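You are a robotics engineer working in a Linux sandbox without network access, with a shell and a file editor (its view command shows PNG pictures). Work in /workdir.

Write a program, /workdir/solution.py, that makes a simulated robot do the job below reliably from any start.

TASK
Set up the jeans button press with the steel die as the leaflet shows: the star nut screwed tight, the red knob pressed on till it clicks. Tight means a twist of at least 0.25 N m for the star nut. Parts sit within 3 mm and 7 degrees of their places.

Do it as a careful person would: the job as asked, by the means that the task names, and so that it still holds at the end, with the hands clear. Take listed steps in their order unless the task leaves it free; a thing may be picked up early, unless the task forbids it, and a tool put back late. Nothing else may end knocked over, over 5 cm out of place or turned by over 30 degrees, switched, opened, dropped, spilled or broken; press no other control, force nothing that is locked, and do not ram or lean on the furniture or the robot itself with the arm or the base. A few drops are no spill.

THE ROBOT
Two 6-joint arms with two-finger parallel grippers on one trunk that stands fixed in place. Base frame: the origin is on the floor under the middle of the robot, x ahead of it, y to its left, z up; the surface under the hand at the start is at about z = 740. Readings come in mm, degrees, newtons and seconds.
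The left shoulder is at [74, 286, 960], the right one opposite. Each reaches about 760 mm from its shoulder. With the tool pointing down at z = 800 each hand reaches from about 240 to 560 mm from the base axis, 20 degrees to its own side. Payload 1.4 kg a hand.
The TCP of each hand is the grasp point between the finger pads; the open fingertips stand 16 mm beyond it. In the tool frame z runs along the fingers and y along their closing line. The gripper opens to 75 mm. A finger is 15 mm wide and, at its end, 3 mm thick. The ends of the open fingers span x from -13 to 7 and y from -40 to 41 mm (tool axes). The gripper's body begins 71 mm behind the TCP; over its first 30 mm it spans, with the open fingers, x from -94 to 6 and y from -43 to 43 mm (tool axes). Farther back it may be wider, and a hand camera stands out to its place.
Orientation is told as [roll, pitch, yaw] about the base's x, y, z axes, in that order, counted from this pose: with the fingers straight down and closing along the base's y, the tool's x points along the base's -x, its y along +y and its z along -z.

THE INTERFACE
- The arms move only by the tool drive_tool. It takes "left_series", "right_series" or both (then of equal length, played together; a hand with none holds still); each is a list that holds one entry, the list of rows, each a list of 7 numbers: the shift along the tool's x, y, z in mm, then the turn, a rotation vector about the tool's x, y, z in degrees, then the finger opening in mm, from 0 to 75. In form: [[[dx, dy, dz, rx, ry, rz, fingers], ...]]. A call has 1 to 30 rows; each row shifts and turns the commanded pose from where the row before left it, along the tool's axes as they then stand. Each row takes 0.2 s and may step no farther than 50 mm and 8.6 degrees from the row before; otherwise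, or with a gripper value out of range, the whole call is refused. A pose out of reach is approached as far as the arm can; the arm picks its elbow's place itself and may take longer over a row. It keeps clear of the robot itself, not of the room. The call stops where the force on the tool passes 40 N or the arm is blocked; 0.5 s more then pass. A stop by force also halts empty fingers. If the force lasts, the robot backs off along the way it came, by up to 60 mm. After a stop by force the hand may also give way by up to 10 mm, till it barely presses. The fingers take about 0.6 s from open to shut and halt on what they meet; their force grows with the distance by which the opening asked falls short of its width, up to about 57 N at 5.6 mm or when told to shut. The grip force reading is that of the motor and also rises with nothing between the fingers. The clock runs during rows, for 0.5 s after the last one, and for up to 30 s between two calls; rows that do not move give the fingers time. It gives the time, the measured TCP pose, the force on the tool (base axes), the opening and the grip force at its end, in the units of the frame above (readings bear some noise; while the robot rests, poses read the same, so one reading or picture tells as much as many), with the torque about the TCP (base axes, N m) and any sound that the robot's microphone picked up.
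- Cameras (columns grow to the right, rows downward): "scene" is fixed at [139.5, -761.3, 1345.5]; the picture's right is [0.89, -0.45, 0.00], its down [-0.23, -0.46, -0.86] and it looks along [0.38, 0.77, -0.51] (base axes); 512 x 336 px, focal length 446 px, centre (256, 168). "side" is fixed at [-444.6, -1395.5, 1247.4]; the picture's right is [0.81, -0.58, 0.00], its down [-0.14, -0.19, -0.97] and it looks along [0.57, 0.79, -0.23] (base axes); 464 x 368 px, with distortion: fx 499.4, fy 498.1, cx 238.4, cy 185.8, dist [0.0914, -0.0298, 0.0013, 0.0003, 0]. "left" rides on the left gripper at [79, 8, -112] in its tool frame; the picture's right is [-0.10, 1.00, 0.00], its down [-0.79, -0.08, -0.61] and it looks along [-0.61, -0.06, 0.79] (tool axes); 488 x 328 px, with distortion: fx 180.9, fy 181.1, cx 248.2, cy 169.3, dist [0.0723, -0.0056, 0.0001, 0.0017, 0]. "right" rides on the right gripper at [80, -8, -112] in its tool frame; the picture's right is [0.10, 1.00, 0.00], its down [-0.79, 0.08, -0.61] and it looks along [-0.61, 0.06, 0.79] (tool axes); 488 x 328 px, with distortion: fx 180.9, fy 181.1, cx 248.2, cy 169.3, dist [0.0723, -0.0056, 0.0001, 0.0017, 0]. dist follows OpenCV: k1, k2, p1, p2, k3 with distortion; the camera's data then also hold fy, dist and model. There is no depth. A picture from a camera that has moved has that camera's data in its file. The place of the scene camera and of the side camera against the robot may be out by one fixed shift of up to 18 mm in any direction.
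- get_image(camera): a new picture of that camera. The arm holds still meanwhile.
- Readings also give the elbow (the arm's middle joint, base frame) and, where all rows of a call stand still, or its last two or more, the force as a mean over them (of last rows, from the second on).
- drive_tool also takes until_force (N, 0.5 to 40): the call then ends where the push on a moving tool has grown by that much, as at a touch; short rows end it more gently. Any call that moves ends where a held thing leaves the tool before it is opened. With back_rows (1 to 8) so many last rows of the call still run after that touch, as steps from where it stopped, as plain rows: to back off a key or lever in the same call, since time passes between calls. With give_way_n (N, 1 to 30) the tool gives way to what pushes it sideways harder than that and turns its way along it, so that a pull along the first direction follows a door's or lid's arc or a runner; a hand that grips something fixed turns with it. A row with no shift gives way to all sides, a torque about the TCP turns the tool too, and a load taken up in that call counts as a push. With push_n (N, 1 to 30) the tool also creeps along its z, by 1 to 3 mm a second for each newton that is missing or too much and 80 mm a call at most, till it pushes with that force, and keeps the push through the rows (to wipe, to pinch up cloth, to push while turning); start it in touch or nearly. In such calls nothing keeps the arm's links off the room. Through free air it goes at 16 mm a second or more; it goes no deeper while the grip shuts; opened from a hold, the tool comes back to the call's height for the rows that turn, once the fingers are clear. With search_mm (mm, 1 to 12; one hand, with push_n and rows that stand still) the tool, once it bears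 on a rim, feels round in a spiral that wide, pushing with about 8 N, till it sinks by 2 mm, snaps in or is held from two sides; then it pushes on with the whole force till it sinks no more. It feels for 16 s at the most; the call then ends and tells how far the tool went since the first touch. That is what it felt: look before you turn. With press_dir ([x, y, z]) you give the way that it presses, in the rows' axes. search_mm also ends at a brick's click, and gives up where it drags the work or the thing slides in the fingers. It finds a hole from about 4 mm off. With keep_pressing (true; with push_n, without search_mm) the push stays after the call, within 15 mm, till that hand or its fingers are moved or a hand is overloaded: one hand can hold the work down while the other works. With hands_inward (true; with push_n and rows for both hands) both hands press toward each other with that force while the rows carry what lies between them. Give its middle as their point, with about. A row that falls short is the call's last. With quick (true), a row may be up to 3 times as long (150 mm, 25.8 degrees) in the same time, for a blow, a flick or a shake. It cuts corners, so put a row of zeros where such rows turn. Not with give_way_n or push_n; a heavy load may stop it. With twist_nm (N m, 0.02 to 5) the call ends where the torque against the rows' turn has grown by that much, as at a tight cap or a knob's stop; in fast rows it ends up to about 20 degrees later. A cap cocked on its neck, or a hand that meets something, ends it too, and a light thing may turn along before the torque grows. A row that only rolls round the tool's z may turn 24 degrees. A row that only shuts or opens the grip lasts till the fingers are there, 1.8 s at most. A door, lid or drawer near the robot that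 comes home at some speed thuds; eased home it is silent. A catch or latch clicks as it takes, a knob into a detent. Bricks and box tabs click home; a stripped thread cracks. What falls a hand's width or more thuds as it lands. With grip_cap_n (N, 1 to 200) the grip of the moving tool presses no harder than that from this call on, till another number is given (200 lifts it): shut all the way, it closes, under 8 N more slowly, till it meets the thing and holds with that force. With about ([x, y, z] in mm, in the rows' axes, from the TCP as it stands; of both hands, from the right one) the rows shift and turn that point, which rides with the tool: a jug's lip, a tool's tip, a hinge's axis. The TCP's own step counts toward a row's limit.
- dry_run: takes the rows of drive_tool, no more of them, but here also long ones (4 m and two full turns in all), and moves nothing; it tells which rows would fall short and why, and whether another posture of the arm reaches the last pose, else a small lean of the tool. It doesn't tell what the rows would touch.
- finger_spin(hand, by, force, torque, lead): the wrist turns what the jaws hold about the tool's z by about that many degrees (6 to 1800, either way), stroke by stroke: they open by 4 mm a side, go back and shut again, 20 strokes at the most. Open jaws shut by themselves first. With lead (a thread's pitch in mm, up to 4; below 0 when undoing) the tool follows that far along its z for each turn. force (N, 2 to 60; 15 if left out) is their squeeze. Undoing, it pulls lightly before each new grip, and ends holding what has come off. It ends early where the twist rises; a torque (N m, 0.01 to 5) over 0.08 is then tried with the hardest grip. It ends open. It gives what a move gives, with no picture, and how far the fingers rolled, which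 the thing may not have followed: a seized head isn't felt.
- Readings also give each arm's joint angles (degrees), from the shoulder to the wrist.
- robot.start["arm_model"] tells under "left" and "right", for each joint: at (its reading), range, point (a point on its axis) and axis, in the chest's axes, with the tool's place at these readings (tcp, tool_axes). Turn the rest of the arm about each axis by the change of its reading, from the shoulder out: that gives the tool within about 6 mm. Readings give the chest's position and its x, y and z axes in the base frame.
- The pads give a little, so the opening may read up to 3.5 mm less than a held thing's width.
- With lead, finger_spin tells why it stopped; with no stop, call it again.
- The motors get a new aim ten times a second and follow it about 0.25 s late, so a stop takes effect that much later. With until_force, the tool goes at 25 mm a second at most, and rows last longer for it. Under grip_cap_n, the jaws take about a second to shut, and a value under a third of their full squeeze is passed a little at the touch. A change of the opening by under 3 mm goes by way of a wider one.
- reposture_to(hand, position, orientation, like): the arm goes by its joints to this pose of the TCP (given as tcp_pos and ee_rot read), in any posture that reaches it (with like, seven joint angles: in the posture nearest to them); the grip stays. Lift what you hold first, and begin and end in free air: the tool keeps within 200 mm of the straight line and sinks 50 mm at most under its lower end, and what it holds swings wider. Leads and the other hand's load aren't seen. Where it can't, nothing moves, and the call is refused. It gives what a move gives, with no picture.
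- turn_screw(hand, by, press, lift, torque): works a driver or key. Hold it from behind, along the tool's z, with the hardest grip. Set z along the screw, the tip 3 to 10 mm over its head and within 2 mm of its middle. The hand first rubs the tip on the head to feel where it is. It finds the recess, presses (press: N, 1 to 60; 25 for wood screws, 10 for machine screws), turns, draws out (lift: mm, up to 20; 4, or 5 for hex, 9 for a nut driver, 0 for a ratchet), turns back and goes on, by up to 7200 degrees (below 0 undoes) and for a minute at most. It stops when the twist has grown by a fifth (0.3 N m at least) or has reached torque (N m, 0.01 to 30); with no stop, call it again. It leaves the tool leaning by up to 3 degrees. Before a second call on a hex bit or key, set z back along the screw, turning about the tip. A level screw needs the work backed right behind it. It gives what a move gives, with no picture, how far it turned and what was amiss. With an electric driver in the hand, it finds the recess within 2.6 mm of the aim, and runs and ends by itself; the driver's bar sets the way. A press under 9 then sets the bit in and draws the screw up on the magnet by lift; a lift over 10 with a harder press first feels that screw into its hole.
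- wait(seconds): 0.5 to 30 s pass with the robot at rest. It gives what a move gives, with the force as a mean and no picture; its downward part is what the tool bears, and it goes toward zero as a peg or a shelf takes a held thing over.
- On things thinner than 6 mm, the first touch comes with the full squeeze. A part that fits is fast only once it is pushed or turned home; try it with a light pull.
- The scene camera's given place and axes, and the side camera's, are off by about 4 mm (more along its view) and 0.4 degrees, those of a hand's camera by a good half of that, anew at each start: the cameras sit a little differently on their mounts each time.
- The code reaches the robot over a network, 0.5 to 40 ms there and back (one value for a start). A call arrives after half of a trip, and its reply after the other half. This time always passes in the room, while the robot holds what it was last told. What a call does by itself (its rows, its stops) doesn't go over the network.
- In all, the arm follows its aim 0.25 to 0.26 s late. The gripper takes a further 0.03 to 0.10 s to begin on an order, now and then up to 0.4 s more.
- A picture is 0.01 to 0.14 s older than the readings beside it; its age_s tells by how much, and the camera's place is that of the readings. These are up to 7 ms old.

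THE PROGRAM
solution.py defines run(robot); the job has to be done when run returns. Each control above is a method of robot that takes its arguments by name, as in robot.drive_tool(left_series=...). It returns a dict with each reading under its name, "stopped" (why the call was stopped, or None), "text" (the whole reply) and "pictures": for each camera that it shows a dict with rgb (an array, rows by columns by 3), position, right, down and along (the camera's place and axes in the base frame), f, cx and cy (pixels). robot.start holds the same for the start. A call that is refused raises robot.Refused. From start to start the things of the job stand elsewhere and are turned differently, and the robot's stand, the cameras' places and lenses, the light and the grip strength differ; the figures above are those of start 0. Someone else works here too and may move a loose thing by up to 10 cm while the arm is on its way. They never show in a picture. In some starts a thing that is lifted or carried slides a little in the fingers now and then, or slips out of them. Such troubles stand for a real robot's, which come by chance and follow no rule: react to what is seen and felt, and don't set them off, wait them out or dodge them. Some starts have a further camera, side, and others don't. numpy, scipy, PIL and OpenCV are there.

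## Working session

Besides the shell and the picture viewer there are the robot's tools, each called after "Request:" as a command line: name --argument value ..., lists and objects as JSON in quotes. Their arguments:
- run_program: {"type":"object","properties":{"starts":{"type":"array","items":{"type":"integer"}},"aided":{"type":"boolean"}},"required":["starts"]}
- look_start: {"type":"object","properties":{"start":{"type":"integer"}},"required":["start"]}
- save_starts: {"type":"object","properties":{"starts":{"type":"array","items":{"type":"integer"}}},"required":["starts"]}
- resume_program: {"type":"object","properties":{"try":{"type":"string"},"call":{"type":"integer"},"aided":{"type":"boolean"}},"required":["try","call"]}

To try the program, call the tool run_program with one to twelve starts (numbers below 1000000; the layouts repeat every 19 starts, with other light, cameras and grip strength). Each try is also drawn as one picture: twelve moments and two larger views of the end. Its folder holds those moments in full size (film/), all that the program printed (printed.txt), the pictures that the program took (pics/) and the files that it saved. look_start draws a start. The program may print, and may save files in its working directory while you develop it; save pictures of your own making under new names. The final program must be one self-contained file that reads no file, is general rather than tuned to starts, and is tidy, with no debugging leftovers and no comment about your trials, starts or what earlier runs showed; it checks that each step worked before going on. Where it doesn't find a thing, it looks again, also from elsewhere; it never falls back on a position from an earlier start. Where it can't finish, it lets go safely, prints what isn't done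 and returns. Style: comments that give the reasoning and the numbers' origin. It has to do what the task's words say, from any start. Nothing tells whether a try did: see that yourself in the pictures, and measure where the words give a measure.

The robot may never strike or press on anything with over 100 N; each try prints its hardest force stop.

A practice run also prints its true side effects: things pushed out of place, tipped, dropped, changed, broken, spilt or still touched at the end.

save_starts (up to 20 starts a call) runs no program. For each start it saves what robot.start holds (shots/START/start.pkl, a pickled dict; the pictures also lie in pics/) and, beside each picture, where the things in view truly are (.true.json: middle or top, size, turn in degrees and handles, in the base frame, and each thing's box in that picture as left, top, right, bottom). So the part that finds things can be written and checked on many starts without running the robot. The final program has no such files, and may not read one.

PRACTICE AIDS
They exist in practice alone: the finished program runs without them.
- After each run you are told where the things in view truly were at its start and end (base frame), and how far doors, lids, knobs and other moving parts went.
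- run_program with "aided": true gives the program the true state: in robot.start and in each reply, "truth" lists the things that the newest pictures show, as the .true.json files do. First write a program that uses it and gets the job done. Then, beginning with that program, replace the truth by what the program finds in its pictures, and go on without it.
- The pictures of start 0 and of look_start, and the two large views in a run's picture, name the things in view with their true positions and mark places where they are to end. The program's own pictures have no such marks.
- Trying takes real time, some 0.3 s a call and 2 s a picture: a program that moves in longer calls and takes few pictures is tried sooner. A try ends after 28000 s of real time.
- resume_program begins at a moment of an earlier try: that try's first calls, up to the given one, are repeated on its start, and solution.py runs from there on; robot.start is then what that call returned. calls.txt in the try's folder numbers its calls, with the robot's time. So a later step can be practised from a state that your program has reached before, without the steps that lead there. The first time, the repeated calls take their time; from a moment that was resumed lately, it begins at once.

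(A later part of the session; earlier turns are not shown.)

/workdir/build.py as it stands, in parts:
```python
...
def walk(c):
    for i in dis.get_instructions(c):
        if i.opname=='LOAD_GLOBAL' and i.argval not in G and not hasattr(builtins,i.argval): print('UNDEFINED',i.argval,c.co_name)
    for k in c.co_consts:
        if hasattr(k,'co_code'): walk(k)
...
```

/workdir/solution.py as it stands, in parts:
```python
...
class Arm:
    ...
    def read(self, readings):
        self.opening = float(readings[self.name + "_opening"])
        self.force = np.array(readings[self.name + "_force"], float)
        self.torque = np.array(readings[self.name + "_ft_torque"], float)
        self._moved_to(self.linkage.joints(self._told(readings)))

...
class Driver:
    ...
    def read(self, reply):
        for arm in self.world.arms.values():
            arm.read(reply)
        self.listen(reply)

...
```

```bash
cd /workdir && sed -n 1,640p solution.py
```

```text
"""Sets up the jeans button press in the leaflet's order: steel die, guide ring, riser, head, star
nut (screwed tight), spring, ram and red knob (pressed on till it clicks).

The arms are soft and their readings are degrees off, while the parts have about a millimetre of
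play. So everything is measured with the cameras: the outlines of simple models are fitted to the
pictures, and one filter learns from them both where the things are and how the arms err. One hand
carries a part while the other hand's camera watches from the side. Each part must be seen in its
seat before the next is fetched; one that has been moved or has slipped is searched for again.

Lengths are in mm and angles in degrees unless a comment says otherwise.
"""
import math
from collections import namedtuple
from contextlib import suppress
from functools import lru_cache

import cv2
import numpy as np
from numpy.lib.stride_tricks import sliding_window_view
from scipy.spatial import ConvexHull, cKDTree
from scipy.spatial.distance import cdist
from scipy.spatial.transform import Rotation


class Stuck(Exception):
    """A step cannot be done the way it was planned."""


class Jammed(Stuck):
    """A part has seized, so that trying again would only force it."""


class Lost(Stuck):
    """A part is not where it was thought to be, on the table or in the fingers."""


# ----------------------------------------------------------------------------------------------
# Geometry. Poses are 4x4 matrices in mm. A twist is (shift in mm, rotation vector in radians).
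# ----------------------------------------------------------------------------------------------
DEG = math.pi / 180
EX, EY, EZ = np.eye(3)
FINGERS_DOWN = np.diag([-1.0, 1.0, -1.0])


def norm(v):
    return float(np.linalg.norm(v))


def unit(v):
    v = np.asarray(v, float)
    return v / np.maximum(np.linalg.norm(v, axis=-1, keepdims=True), 1e-12)


def dots(a, b):
    return (a * b).sum(-1)


def cross(a, b):
    """np.cross for 3-vectors, without its overhead."""
    return a[..., [1, 2, 0]] * b[..., [2, 0, 1]] - a[..., [2, 0, 1]] * b[..., [1, 2, 0]]


def wrap(degrees, period=360.0):
    return (degrees + period / 2) % period - period / 2


def rot(vector):
    return cv2.Rodrigues(np.array(vector, float))[0]


def rotvec(R):
    return Rotation.from_matrix(R).as_rotvec()


def skew(v):
    return np.array([[0, -v[2], v[1]], [v[2], 0, -v[0]], [-v[1], v[0], 0]])


def pose(p=(0, 0, 0), R=None):
    T = np.eye(4)
    T[:3, 3] = p
    if R is not None:
        T[:3, :3] = R
    return T


def poses(p, R):
    """Many poses at once, from (..., 3) places and (..., 3, 3) axes."""
    T = np.zeros(np.broadcast_shapes(np.shape(p)[:-1], np.shape(R)[:-2]) + (4, 4))
    T[..., :3, :3], T[..., :3, 3], T[..., 3, 3] = R, p, 1
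    return T


def upright(p, yaw=0.0):
    return pose(p, rot(EZ * yaw * DEG))


def inverse(T):
    return pose(-T[:3, :3].T @ T[:3, 3], T[:3, :3].T)


def apply(T, points):
    return np.asarray(points, float) @ T[:3, :3].T + T[:3, 3]


def shifted(T, by):
    return poses(T[..., :3, 3] + by, T[..., :3, :3])


def twisted(T, twist):
    """T shifted and turned about its own origin; the twist is given in the outer axes."""
    return pose(T[:3, 3] + twist[:3], rot(twist[3:]) @ T[:3, :3])


def twist_between(A, B):
    return np.r_[B[:3, 3] - A[:3, 3], rotvec(B[:3, :3] @ A[:3, :3].T)]


def carried(lever):
    """Turns a twist about one point into the same motion about a point `lever` away."""
    M = np.eye(6)
    M[:3, 3:] = -skew(lever)
    return M


def both(R):
    """Turns a twist's axes by R."""
    M = np.zeros((6, 6))
    M[:3, :3] = M[3:, 3:] = R
    return M


def spread(shift, turn):
    """Covariance of a twist from its standard deviations in mm and degrees."""
    return np.diag(np.r_[np.broadcast_to(shift, 3), np.broadcast_to(turn, 3) * DEG] ** 2.0)


def yaw_of(T):
    return math.atan2(T[1, 0], T[0, 0]) / DEG


def tilt_of(T):
    return math.acos(min(1.0, max(-1.0, T[2, 2]))) / DEG


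def heading(v):
    return math.atan2(v[1], v[0]) / DEG


def towards(yaw):
    return np.array([math.cos(yaw * DEG), math.sin(yaw * DEG), 0.0])


def facing(T):
    """The yaw and lean of a tool, as tool_axes takes them."""
    ahead = unit(cross(T[:3, 1], EZ))
    return heading(ahead), math.atan2(T[:3, 2] @ ahead, -T[2, 2]) / DEG


def tool_axes(yaw, lean):
    """Tool axes with a level closing line. The hand faces `yaw`, with its camera at its back;
    a positive `lean` swings the fingers forward and lowers the camera."""
    return rot(EZ * yaw * DEG) @ rot(-EY * lean * DEG) @ FINGERS_DOWN


# ----------------------------------------------------------------------------------------------
# Shapes: what outline a thing shows to a camera, and what room it takes up.
# ----------------------------------------------------------------------------------------------
BLUE, RED, BRASS, WOOD, DARK, STEEL, CLOTH, GREEN = range(8)
# Least and greatest log(R/G), log(B/G) and log brightness of each paint, with the table at 0.
PAINT_TONES = {BLUE: ((-1.2, 0.17, -9), (-0.2, 0.9, 9)), RED: ((0.6, -0.4, -9), (3, 0.25, 9)),
               BRASS: ((0.04, -3, -9), (0.4, -0.35, -0.35)), WOOD: ((0.15, -0.55, -1.2), (0.42, -0.2, 9)),
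               DARK: ((-0.25, -0.25, -9), (0.25, 0.25, -0.85)), STEEL: ((-0.25, -0.2, -9), (0.15, 0.2, 9)),
               CLOTH: ((0.2, -3, -1.2), (0.55, -0.62, 9)), GREEN: ((-1, -0.45, -1.5), (-0.2, -0.03, 9))}
# For each paint, two sums of (R, G, B) that rise outward across its outline. The first is about zero
# on the paint in any light and more on the pale table. The second is the paint's own colour with
# its sign turned, for dark backgrounds. Steel mirrors its surroundings: any change counts.
PAINT_WEIGHTS = np.array([[[1.25, 0, -0.25], [0.4, 0, -0.7]], [[-0.1, 0.55, 0.55], [-0.5, 0.25, 0.25]],
                          [[-0.1, 0, 1.1], [-0.6, 0, 0.6]], [[-0.4, 0, 1.4], [-0.4, 0, 0.4]],
                          [[0.3, 0.4, 0.3], [0, 0, 1]], [[0.35, 0.4, 0.25], [-0.35, -0.4, -0.25]]], np.float32)


def rectangle(length, width, x=0.0, y=0.0):
    return np.array([[-1, -1], [1, -1], [1, 1], [-1, 1]]) * [length / 2, width / 2] + [x, y]


def circle(radius, x=0.0, y=0.0, count=32):
    a = np.arange(count) * 2 * math.pi / count
    return np.c_[x + radius * np.cos(a), y + radius * np.sin(a)]


class Shape:
    """A list of pairs of neighbouring surface points with their normals: the outline runs
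    between the two wherever one faces the camera and the other faces away. Rims of holes show
    whenever their face does. Upright boxes and cylinders stand for the bulk."""

    def __init__(self, paint):
        self.paint = paint
        self.pairs = np.zeros((0, 14))      # point a, point b, normal a, normal b, rounding, paint
        self.rims = np.zeros((0, 8))        # point, tangent, paint, z of its face's normal
        self.boxes = []                     # low corner, high corner
        self.cylinders = []                 # x, least and greatest radius, foot, top

    def _add(self, a, b, na, nb, rounding, paint):
        columns = np.hstack(np.broadcast_arrays(a, b, na, nb))
        tail = [rounding, self.paint if paint is None else paint]
        self.pairs = np.r_[self.pairs, np.c_[columns, np.tile(tail, (len(columns), 1))]]

    @staticmethod
    def _along(a, b):
        count = max(1, round(norm(b - a) / (2.0 if norm(b - a) < 60 else 3.0)))
        return a + (b - a) * ((np.arange(count) + 0.5) / count)[:, None]

    def box(self, length, width, foot, top, x=0.0, y=0.0, rounding=1.0, paint=None):
        core = rectangle(length - 2 * rounding, width - 2 * rounding, x, y)
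        sides = [-EY, EX, EY, -EX]
        for i in range(4):
            a, b = core[i], core[(i + 1) % 4]
            for z, face in ((foot + rounding, -EZ), (top - rounding, EZ)):
                edge = self._along(np.r_[a, z], np.r_[b, z])
                self._add(edge, edge, sides[i], face, rounding, paint)
            edge = self._along(np.r_[a, foot + rounding], np.r_[a, top - rounding])
            self._add(edge, edge, sides[i - 1], sides[i], rounding, paint)
        self.boxes.append((np.array([x - length / 2, y - width / 2, foot]),
                           np.array([x + length / 2, y + width / 2, top])))
        return self

    def lathe(self, profile, x=0.0, paint=None, lobes=None, count=36):
        """A turned body from (radius, height) points, foot first. `lobes` scales the radius
        with the angle."""
        profile = np.array(profile, float)
        a = np.arange(count) * 2 * math.pi / count
        ring = np.c_[np.cos(a), np.sin(a), 0 * a] * (lobes(a)[:, None] if lobes else 1.0)
        tangent = unit(np.roll(ring, -1, 0) - np.roll(ring, 1, 0))
        rings = [ring * r + [x, 0, z] for r, z in profile]
        bands = [unit(cross(tangent, high - low)) for low, high in zip(rings, rings[1:])]
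        for points, below, above in zip(rings, [-EZ] + bands, bands + [EZ]):
            convex = dots(cross(below + 0 * ring, above + 0 * ring), tangent).mean() < 0
            if convex:
                self._add(points, points, below, above, 0.0, paint)
        for i, normal in enumerate(bands):
            (r0, z0), (r1, z1) = profile[i], profile[i + 1]
            if z1 > z0:
                steps = max(1, round(math.hypot(r1 - r0, z1 - z0) / 2.0))
                for share in (np.arange(steps) + 0.5) / steps:
                    points = rings[i] + share * (rings[i + 1] - rings[i])
                    self._add(points, np.roll(points, -1, 0), normal, np.roll(normal, -1, 0), 0.0, paint)
                self.cylinders.append((x, min(r0, r1) * np.linalg.norm(ring, axis=1).min(), max(r0, r1), z0, z1))
        return self

    def rim(self, polygon, z, paint=DARK, faces=1):
        """An edge within a level face that looks up (1) or down (-1), as round the mouth of a hole.
        The polygon runs anticlockwise."""
        for a, b in zip(polygon, np.roll(polygon, -1, 0)):
            points = self._along(np.r_[a, z], np.r_[b, z])
            rest = np.tile(np.r_[faces * unit(b - a), 0, paint, faces], (len(points), 1))
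            self.rims = np.r_[self.rims, np.c_[points, rest]]
        return self

    def done(self):
        points = self.pairs[:, :3] + self.pairs[:, 12:13] * (self.pairs[:, 6:9] + self.pairs[:, 9:12])
        self.low, self.high = points.min(0), points.max(0)
        self.middle = (self.low + self.high) / 2
        self.reach = np.linalg.norm(points - self.middle, axis=1).max()
        self.height = self.high[2]
        self.points = points
        return self

    def outline(self, eye):
        """Points, outward normals and paints of the outline seen from `eye` (own axes)."""
        p = self.pairs
        fa, fb = dots(p[:, 6:9], eye - p[:, 0:3]), dots(p[:, 9:12], eye - p[:, 3:6])
        turns = fa * fb < 0
        p, share = p[turns], (fa[turns] / (fa[turns] - fb[turns]))[:, None]
        normals = unit(p[:, 6:9] + share * (p[:, 9:12] - p[:, 6:9]))
        points = p[:, 0:3] + share * (p[:, 3:6] - p[:, 0:3]) + normals * p[:, 12:13]
        # A rim seen at under 15 degrees is too flat an ellipse to tell its two sides apart.
        r = self.rims[unit(eye - self.rims[:, :3])[:, 2] * self.rims[:, 7] > 0.26]
        points = np.r_[points, r[:, :3]]
        normals = np.r_[normals, unit(cross(r[:, 3:6], eye - r[:, :3]))]
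        paints = np.r_[p[:, 13], r[:, 6]].astype(int)
        lifted = points + np.r_[normals[:len(p)] * 0.8, r[:, 7:] * EZ * 0.3]
        seen = ~self.hides(lifted, eye)
        return points[seen], normals[seen], paints[seen]

    def hides(self, points, eye, margin=0.0):
        """Which of the sight lines from `points` to `eye` pass through the bulk?"""
        hidden = np.zeros(len(points), bool)
        d = eye - points
        d[np.abs(d) < 1e-9] = 1e-9
        for low, high in self.boxes:
            t0, t1 = (low - margin - points) / d, (high + margin - points) / d
            hidden |= np.maximum(np.minimum(t0, t1).max(1), 0) < np.minimum(np.maximum(t0, t1).min(1), 1)
        level = dots(d[:, :2], d[:, :2])
        for x, radius, _, foot, top in self.cylinders:
            off = points[:, :2] - [x, 0]
            nearest = -dots(off, d[:, :2]) / level
            half = np.sqrt(np.maximum(nearest ** 2 - (dots(off, off) - (radius + margin) ** 2) / level, 0))
            t0, t1 = (foot - margin - points[:, 2]) / d[:, 2], (top + margin - points[:, 2]) / d[:, 2]
            hidden |= (np.maximum(np.maximum(nearest - half, np.minimum(t0, t1)), 0)
                       < np.minimum(np.minimum(nearest + half, np.maximum(t0, t1)), 1))
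        return hidden

    def distance(self, points):
        """From points (own axes) to the bulk; negative inside."""
        beyond = [np.maximum(low - points, points - high) for low, high in self.boxes]
        for x, _, radius, foot, top in self.cylinders:
            z = points[:, 2]
            beyond.append(np.c_[np.hypot(points[:, 0] - x, points[:, 1]) - radius, np.maximum(foot - z, z - top)])
        return np.min([np.linalg.norm(b.clip(0), axis=1) + np.minimum(b.max(1), 0) for b in beyond], 0)


# Sizes in mm, measured by fitting these outlines to hand-camera pictures. Each part's origin is
# the middle of its underside. The base's lies under the die hole, with x toward the post; the
# head's x runs from its round hole to its square one.
TABLE_Z = 740.0
PLATE_TOP, POST_X, POST_TOP, STUD_TOP = 20.0, 76.0, 97.0, 105.0
LEAFLET_SLOPE = 54.5        # degrees; the leaflet's x runs up the sheet from the middle of its foot


def base_shape():
    shape = Shape(BLUE).box(145, 80, 0, PLATE_TOP, 37.4, rounding=2.2).rim(circle(7.3, count=20), PLATE_TOP)
    for x in (-10, 85):
        for y in (-49, 49):
            shape.box(24, 26, 0, 8, x, y)
    shape.box(17.8, 17.8, PLATE_TOP - 3, POST_TOP, POST_X, paint=STEEL)
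    return shape.lathe([(4.8, POST_TOP - 2), (4.8, STUD_TOP)], POST_X, STEEL, count=16)


SHAPES = {name: shape.done() for name, shape in {
    "base": base_shape(),
    "block": (Shape(WOOD).box(160.2, 48.3, 0, 30.2).box(170, 64, 0, 3.8, rounding=0.3)
              .lathe([(11, 29), (11, 44)], paint=DARK, count=24)),        # with the eyelet die in it
    "leaflet": Shape(STEEL).box(300, 420, -2, 0, 150, rounding=0.2),      # paler or darker than its ground
    "die": (Shape(STEEL).lathe([(6, 0), (6, 12), (11, 12), (11, 24.6), (1, 26)], count=32)
            .rim(circle(10.5), 25, STEEL).rim(circle(10.8), 12, STEEL, -1).rim(circle(5.8, count=18), 0, STEEL, -1)),
    "ring": Shape(BRASS).lathe([(16, 0), (16, 17.7)], count=48),
    "riser": (Shape(DARK).box(31.9, 31.9, 0, 51, rounding=2.3)
              .rim(rectangle(20.2, 20.2), 51).rim(rectangle(20.2, 20.2), 0, faces=-1)),
    "head": (Shape(BLUE).box(111.7, 35.8, 0, 28, rounding=2.9)
             .rim(rectangle(18.5, 18.5, POST_X / 2), 28).rim(circle(10.8, -POST_X / 2), 28)
             .rim(rectangle(18.5, 18.5, POST_X / 2), 0, faces=-1).rim(circle(7, -POST_X / 2, count=20), 0, faces=-1)),
< truncated lines 343-378 >
...hose web slopes back at 45 degrees.
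                px, py, pz = apply(inverse(self.tools[-1]), shape.points).T
                between = (px < 10) & (pz < 18) & (pz - px < 24)
                self.reluctance.append(math.inf if (between & (np.abs(py) > width / 2 + 1.5)).any() else reluctance)
        self.tools, self.widths, self.reluctance = map(np.array, (self.tools, self.widths, self.reluctance))
        self.rests = []         # poses on a surface at z = 0, with the middle over the origin
        for down in unit(downs):
            y = EZ if abs(down[1]) > 0.5 else EY
            R = np.array([cross(y, -down), y, -down])
            self.rests.append(pose([*-(R @ shape.middle)[:2], (shape.points @ down).max()], R))


# The first grips leave the fingertips 2 mm or more above whatever the part is set on; the others serve
# to turn or fetch a part that has fallen. The slanting rests are those on two rims: the ram on its
# foot and collar, the nut and knob on hub and edge.
HANDLING = {name: Handling(name, *how) for name, how in {
    "die": (ROUND, False, [(EZ * 21.5, EY, 22, 0), (EZ * 13.5, EY, 22, 1), (EZ * 13, EZ, 26, 6)], [-EZ, EX, EZ]),
    "ring": (ROUND, True, [(EZ * 12.5, EY, 32, 0), (EZ * 9, EZ, 18, 6)], [-EZ, EX]),
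    "riser": (4, True, [(EZ * 37, EY, 32, 0), (EZ * 44, EY, 32, 2), (EZ * 25.5, EZ, 51, 6)], [-EZ, EX]),
    "head": (1, False, [(EZ * 14, s * axis, width, 0) for axis, width in ((EY, 36), (EZ, 28)) for s in (1, -1)],
             [-EZ, EZ, EY, -EY, EX, -EX]),
    "nut": (ROUND, False, [(EZ * 15, EY, STAR, 0), (EZ * 11.5, EY, STAR, 2), (EZ * 9, EY, STAR, 6)],
            [-EZ, EZ, (0.65, 0, -0.76), EX]),
    "spring": (ROUND, True, [(EZ * 21, EY, 18, 0)], [-EZ, EX]),
    "ram": (ROUND, False, [(EZ * 68, EY, 24, 0), (EZ * 35, EY, 12, 6)], [-EZ, (1, 0, -0.097), EZ]),
    "knob": (ROUND, False, [(EZ * 20, EY, 39, 0)], [-EZ, EZ, (0.88, 0, -0.47), EX]),
}.items()}

# Where each part belongs, in the leaflet's order: its place in the base's axes, how far it slides
# in from where it can first touch, and its weight (N, from the force readings while it is held).
Seat = namedtuple("Seat", "place stroke weight")
SEATS = {
    "die": Seat((0, 0, PLATE_TOP - 12), 12.0, 0.45),
    "ring": Seat((0, 0, PLATE_TOP), 13.0, 0.6),
    "riser": Seat((POST_X, 0, PLATE_TOP), POST_TOP - PLATE_TOP, 2.7),
    "head": Seat((POST_X / 2, 0, 70), POST_TOP - 70, 2.5),
    "nut": Seat((POST_X, 0, 98), STUD_TOP - 98, 0.3),
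    "spring": Seat((0, 0, 93), 5.0, 0.2),
    "ram": Seat((0, 0, 57.5), 63.5, 0.6),
    "knob": Seat((0, 0, 133.5), 10.0, 0.4),
}


# ----------------------------------------------------------------------------------------------
# Pictures
# ----------------------------------------------------------------------------------------------
PIXEL_ORIGIN = -0.28    # from the told centre to array indices, by a bundle adjustment of the cameras
GAMMA = 1.7             # makes values about linear in light, so that blur does not shift an edge
FRAME = 64              # blank pixels round a picture: the farthest that an outline is shifted in a search


def sample(image, pixels, border=cv2.BORDER_REPLICATE):
    """The image at (rows, columns, 2) pixel places, between pixels too."""
    return cv2.remap(image, np.ascontiguousarray(pixels, np.float32), None, cv2.INTER_CUBIC, borderMode=border)


class Picture:
    def __init__(self, camera, data):
        self.camera = camera
        self.focal = np.array([data["f"], data.get("fy", data["f"])], float)
        self.centre = np.array([data["cx"], data["cy"]], float) + PIXEL_ORIGIN
        self.dist = np.array(data.get("dist", np.zeros(5)), float)
        u, _, vt = np.linalg.svd(np.array([data["right"], data["down"], data["along"]], float).T)
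        self.told = pose(data["position"], u @ vt)
        self.rgb = np.asarray(data["rgb"])
        self.size = np.array(self.rgb.shape[1::-1])
        self.image = self._balanced(self.rgb.astype(np.float32)) ** np.float32(GAMMA)
        self.learnt = set()     # the things that have been measured in it

    @staticmethod
    def _balanced(rgb):
        """Scale the colours so that the grey table, the commonest bright colour, reads 1."""
        flat = rgb[::4, ::4].reshape(-1, 3) + 1
        bright = flat[flat.sum(1) > 0.6 * np.percentile(flat.sum(1), 85)]
        tint = np.log(bright[:, [0, 2]] / bright[:, 1:2])
        mode = np.median(tint, 0)
        for width in (0.1, 0.05, 0.04):
            weight = np.exp(-dots(tint - mode, tint - mode) / (2 * width ** 2)) + 1e-9
            mode = weight @ tint / weight.sum()
        return rgb / (weight @ bright / weight.sum()).astype(np.float32)

    @staticmethod
    def _evener(colours):
        """Undoes GAMMA for the strength of an edge, so that edges in the shade count too."""
        return (colours.mean(-1).clip(0) + 0.02) ** (1 / GAMMA - 1) / GAMMA

    def project(self, points):
        """Pixels of points in the camera's axes; those far out of view get a place off the picture."""
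        k1, k2, p1, p2, k3 = self.dist
        depth = np.maximum(points[..., 2], 1e-3)
        x, y = points[..., 0] / depth, points[..., 1] / depth
        r2 = x * x + y * y
        gain = 1 + r2 * (k1 + r2 * (k2 + r2 * k3))
        lens = np.stack([x * gain + 2 * p1 * x * y + p2 * (r2 + 2 * x * x),
                         y * gain + p1 * (r2 + 2 * y * y) + 2 * p2 * x * y], -1)
        return np.where((r2 < 6)[..., None], lens * self.focal + self.centre, -999.0)

    def rays(self, pixels):
        """Unit sight lines through pixels, in the camera's axes."""
        pixels = np.asarray(pixels, float)
        K = np.array([[self.focal[0], 0, self.centre[0]], [0, self.focal[1], self.centre[1]], [0, 0, 1]])
        flat = cv2.undistortPointsIter(pixels.reshape(-1, 1, 2), K, self.dist, None, None,
                                       (cv2.TERM_CRITERIA_COUNT, 12, 0)).reshape(-1, 2)
        return unit(np.c_[flat, np.ones(len(flat))]).reshape(pixels.shape[:-1] + (3,))

    def inside(self, pixels, border=3):
        return ((pixels > border) & (pixels < self.size - 1 - border)).all(-1)

    def pixels(self, points):
        """Pixels of points in the room."""
        return self.project(apply(inverse(self.pose), points))

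    def screened(self, points):
        """Which points in the room do the arms hide? The arms keep their place in the picture when
        its pose is corrected later."""
        points = apply(self.first_pose @ inverse(self.pose), points)
        return np.any([screen.hides(points, self.first_pose[:3, 3]) for screen in self.screens], 0)

    @lru_cache(maxsize=45)
    def patches(self, paint):
        """How much (0 to 1) each pixel looks like a paint. Steel is as grey as the table, but
        mottled in both directions, which neither the table nor a straight edge is."""
        colours = self.image ** (1 / GAMMA) + 0.03
        r, g, b, mean = np.log([*np.moveaxis(colours, 2, 0), colours.mean(2)])
        patches = cv2.inRange(np.dstack([r - g, b - g, mean]), *np.array(PAINT_TONES[paint], float)) / np.float32(255)
        if paint == STEEL:
            mottle = np.sqrt(cv2.cornerMinEigenVal(np.log(colours.mean(2) + 0.3), 7).clip(0))
            patches *= mottle ** 2 / (mottle ** 2 + 0.04 ** 2)
        return cv2.GaussianBlur(patches, (0, 0), 1.0)

    def trace(self, points, normals):
        """Outline points in the camera's axes -> pixels, outward unit normals in the picture,
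        and how many pixels the outline moves for each mm along its normal."""
        pixels = self.project(points)
        along = self.project(points + 0.1 * unit(cross(normals, points))) - pixels
        across = self.project(points + 0.1 * normals) - pixels
        outward = unit(along[:, ::-1] * [1, -1])
        scale = dots(outward, across) * 10
        return pixels, outward * np.sign(scale)[:, None], np.abs(scale)

    def edges(self, pixels, outward, paints, span):
        """The three clearest edges within `span` pixels across each outline point: their offsets
        (pixels, outward) and strengths (change per pixel, in table brightnesses)."""
        t = np.arange(-span - 1.5, span + 1.6, 0.5)
        line = pixels[:, None] + t[None, :, None] * outward[:, None]
        aside = 0.8 * outward[:, None, ::-1] * [1, -1]
        colours = sum(sample(self.image, line + k * aside) for k in (-1, 0, 1)) / 3
        level = colours @ PAINT_WEIGHTS[paints].swapaxes(1, 2)
        slope = (level[:, 4:] - level[:, :-4] + level[:, 3:-1] - level[:, 1:-3]).max(2) / 3
        before, here, after = slope[:, :-2], slope[:, 1:-1], slope[:, 2:]
        strength = np.where((here >= before) & (here > after), here, 0.0).clip(0)
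        strength = strength * self._evener(colours[:, 3:-3])
        offset = t[3:-3] + (0.25 * (after - before) / np.maximum(2 * here - before - after, 1e-6)).clip(-0.3, 0.3)
        best = np.argsort(-strength, axis=1)[:, :3]
        return np.take_along_axis(offset, best, 1), np.take_along_axis(strength, best, 1)

    @lru_cache(maxsize=20)
    def slopes(self, paint):
        """The x and y slopes of a paint's two sums, with a blank frame round them."""
        smooth = cv2.GaussianBlur(self.image, (0, 0), 0.6)
        evener = self._evener(cv2.GaussianBlur(self.image, (0, 0), 1.0))
        return [[np.pad(cv2.Sobel(smooth @ weights, -1, *order, scale=0.125) * evener, FRAME)
                 for order in ((1, 0), (0, 1))] for weights in PAINT_WEIGHTS[paint]]

    def on_edge(self, paint, pick, nx, ny):
        """How clearly (0 to 1) an edge with the normal (nx, ny) shows at the places that `pick`
        takes out of a framed picture."""
        clear = 0.0
        for slopes in self.slopes(paint):
            gx, gy = map(pick, slopes)
            clear = np.maximum(clear, gx * nx + gy * ny - np.abs(gx * ny - gy * nx))
        return clear / (clear + (0.02 if paint == STEEL else 0.05))

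    def shift_scores(self, pixels, outward, paints, span):
        """How well the outline lies on edges (0 to 1) for each whole shift of up to `span` pixels."""
        total = np.zeros((2 * span + 1,) * 2, np.float32)
        corner = np.rint(pixels).astype(int) + FRAME - span
        for paint in np.unique(paints):
            which = paints == paint
            nx, ny = outward[which].astype(np.float32).T[:, :, None, None]
            columns, rows = corner[which].T
            total += self.on_edge(paint, lambda s: sliding_window_view(s, total.shape)[rows, columns], nx, ny).sum(0)
        return total / len(pixels)


# ----------------------------------------------------------------------------------------------
# Kinematics of one arm: a swivel, three pitch joints, a sideways wrist joint and a roll.
# ----------------------------------------------------------------------------------------------
MOVING_JOINTS = [0, 1, 3, 4, 5, 6]      # the third of the seven readings is a stand-in


class Linkage:
    def __init__(self, model, chest_position, side):
        self.side = side
        at = np.array(model["at"], float)[MOVING_JOINTS] * DEG
        points = np.array(model["point"], float)[MOVING_JOINTS] + chest_position
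        axes = unit(np.array(model["axis"], float)[MOVING_JOINTS])
        self.limits = np.array(model["range"], float)[MOVING_JOINTS]
        self.foot = np.r_[points[0, :2], points[1, 2]]
        self.shoulder = norm(points[1] - self.foot)
        upper, fore = points[2] - points[1], points[3] - points[2]
        self.lengths = np.array([norm(upper), norm(fore)])
        self.straight = at[2] - math.acos(unit(upper) @ unit(fore))      # elbow reading, arm stretched
        # Within 12 degrees of straight the elbow gains under 3 mm of reach and no longer follows its rows.
        self.limits[2, 0] = self.straight / DEG + 12
        wrist = points[4] + axes[4] * ((points[5] - points[4]) @ axes[4])
        self.drop = norm(wrist - points[3])
        self.hand = np.array(model["tool_axes"]) @ (np.array(model["tcp"]) + chest_position - wrist)

    def forward(self, q):
        """Joint angles (..., 6; degrees) -> the tool's pose, and a point and the axis of each joint."""
        a, s = np.moveaxis(np.asarray(q) * DEG, -1, 0)[..., None], self.side
        out = np.cos(a[0]) * EX - s * np.sin(a[0]) * EY
        pitch = cross(EZ, out)
        upper, fore, link = (np.sin(t) * out + np.cos(t) * EZ
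                             for t in (a[1], a[1] + a[2] - self.straight, a[1] + a[2] + a[3]))
        shoulder = self.foot + self.shoulder * out
        elbow = shoulder + self.lengths[0] * upper
        knuckle = elbow + self.lengths[1] * fore
        wrist = knuckle + self.drop * link
        x = cross(pitch, link)
        z = np.sin(a[4]) * link - s * np.cos(a[4]) * pitch
        turned = np.cos(a[5]) * x - s * np.sin(a[5]) * cross(z, x)
        R = np.stack([turned, cross(z, turned), z], -1)
        points = np.stack([self.foot + 0 * out, shoulder, elbow, knuckle, wrist, wrist], -2)
        axes = np.stack([-s * EZ + 0 * out, pitch, pitch, pitch, -s * x, -s * z], -2)
        return poses(wrist + R @ self.hand, R), points, axes

    def joints(self, T):
        """Tool poses (..., 4, 4) -> joint angles with the elbow up. Beyond the arm's reach the
        elbow angle goes on falling, so that `slack` turns negative."""
        R, s = T[..., :3, :3], self.side
        wrist = T[..., :3, 3] - R @ self.hand - self.foot
        out = unit(wrist * [1, 1, 0])
        pitch = cross(EZ, out)
        z = R[..., 2]
        total = np.arctan2(dots(z, out), z[..., 2]) % (2 * math.pi)
        r = dots(wrist, out) - self.shoulder - self.drop * np.sin(total)
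        h = wrist[..., 2] - self.drop * np.cos(total)
        upper, fore = self.lengths
        cosine = (r * r + h * h - upper ** 2 - fore ** 2) / (2 * upper * fore)
        bend = np.arccos(np.clip(cosine, -1, 1))
        lift = np.arctan2(r, h) - np.arctan2(fore * np.sin(bend), upper + fore * np.cos(bend))
        x = np.cos(total)[..., None] * out - np.sin(total)[..., None] * EZ
        return np.stack([-s * np.arctan2(out[..., 1], out[..., 0]), lift,
                         bend + self.straight - np.maximum(cosine - 1, 0), total - lift - bend - self.straight,
                         np.arccos(np.clip(-s * dots(z, pitch), -1, 1)),
                         -s * np.arctan2(dots(R[..., 0], cross(z, x)), dots(R[..., 0], x))], -1) / DEG

    def slack(self, q):
        """Degrees left to the nearest joint limit."""
        return np.minimum(q - self.limits[:, 0], self.limits[:, 1] - q).min(-1)

    def bounded(self, q, margin=0.0):
        return np.clip(q, self.limits[:, 0] + margin, self.limits[:, 1] - margin)

    def jacobian(self, q, point):
        """The twist at `point` for one radian at each joint."""
        _, points, axes = self.forward(q)
        return np.c_[cross(axes, point - points), axes].T


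# ----------------------------------------------------------------------------------------------
```

```bash
cd /workdir && cat > unused.py <<'E'
import ast,re,collections
src=open('solution.py').read(); t=ast.parse(src)
names=collections.Counter()
for n in ast.walk(t):
    if isinstance(n,ast.Name) and isinstance(n.ctx,ast.Load): names[n.id]+=1
    if isinstance(n,ast.Attribute) and isinstance(n.ctx,ast.Load): names[n.attr]+=1
for n in ast.walk(t):
    if isinstance(n,(ast.FunctionDef,ast.ClassDef)) and not names[n.name] and not n.name.startswith('__'): print('unused def',n.name,n.lineno)
    if isinstance(n,(ast.Import,ast.ImportFrom)):
        for a in n.names:
            if not names[(a.asname or a.name).split('.')[0]]: print('unused import',a.name)
    if isinstance(n,ast.Attribute) and isinstance(n.ctx,ast.Store) and not names[n.attr]: print('unused attr',n.attr,n.lineno)
for n in t.body:
    if isinstance(n,ast.Assign):
        for x in ast.walk(n):
            if isinstance(x,ast.Name) and isinstance(x.ctx,ast.Store) and not names[x.id]: print('unused global',x.id)
for f in ast.walk(t):
    if isinstance(f,ast.FunctionDef):
        st={x.id for x in ast.walk(f) if isinstance(x,ast.Name) and isinstance(x.ctx,ast.Store)}|{a.arg for a in f.args.args}
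        ld={x.id for x in ast.walk(f) if isinstance(x,ast.Name) and isinstance(x.ctx,ast.Load)}
        u=st-ld-{'_','self'}
        if u: print('unused local',f.name,f.lineno,u)
L=src.splitlines()
for i,l in enumerate(L):
    if len(l)>120: print('long',i+1)
    if re.match(r'(def|class) ',l) and not(L[i-1]=='' and L[i-2]=='' and L[i-3]!=''): print('spacing',i+1,l)
    if l!=l.rstrip(): print('trail',i+1)
E
python3 unused.py
```

```text
unused def tilt_of 142
unused def run 2354
unused def rays 475
unused local snap 1739 {'shares'}
spacing 645 class Belief:
spacing 1591 class Driver:
```

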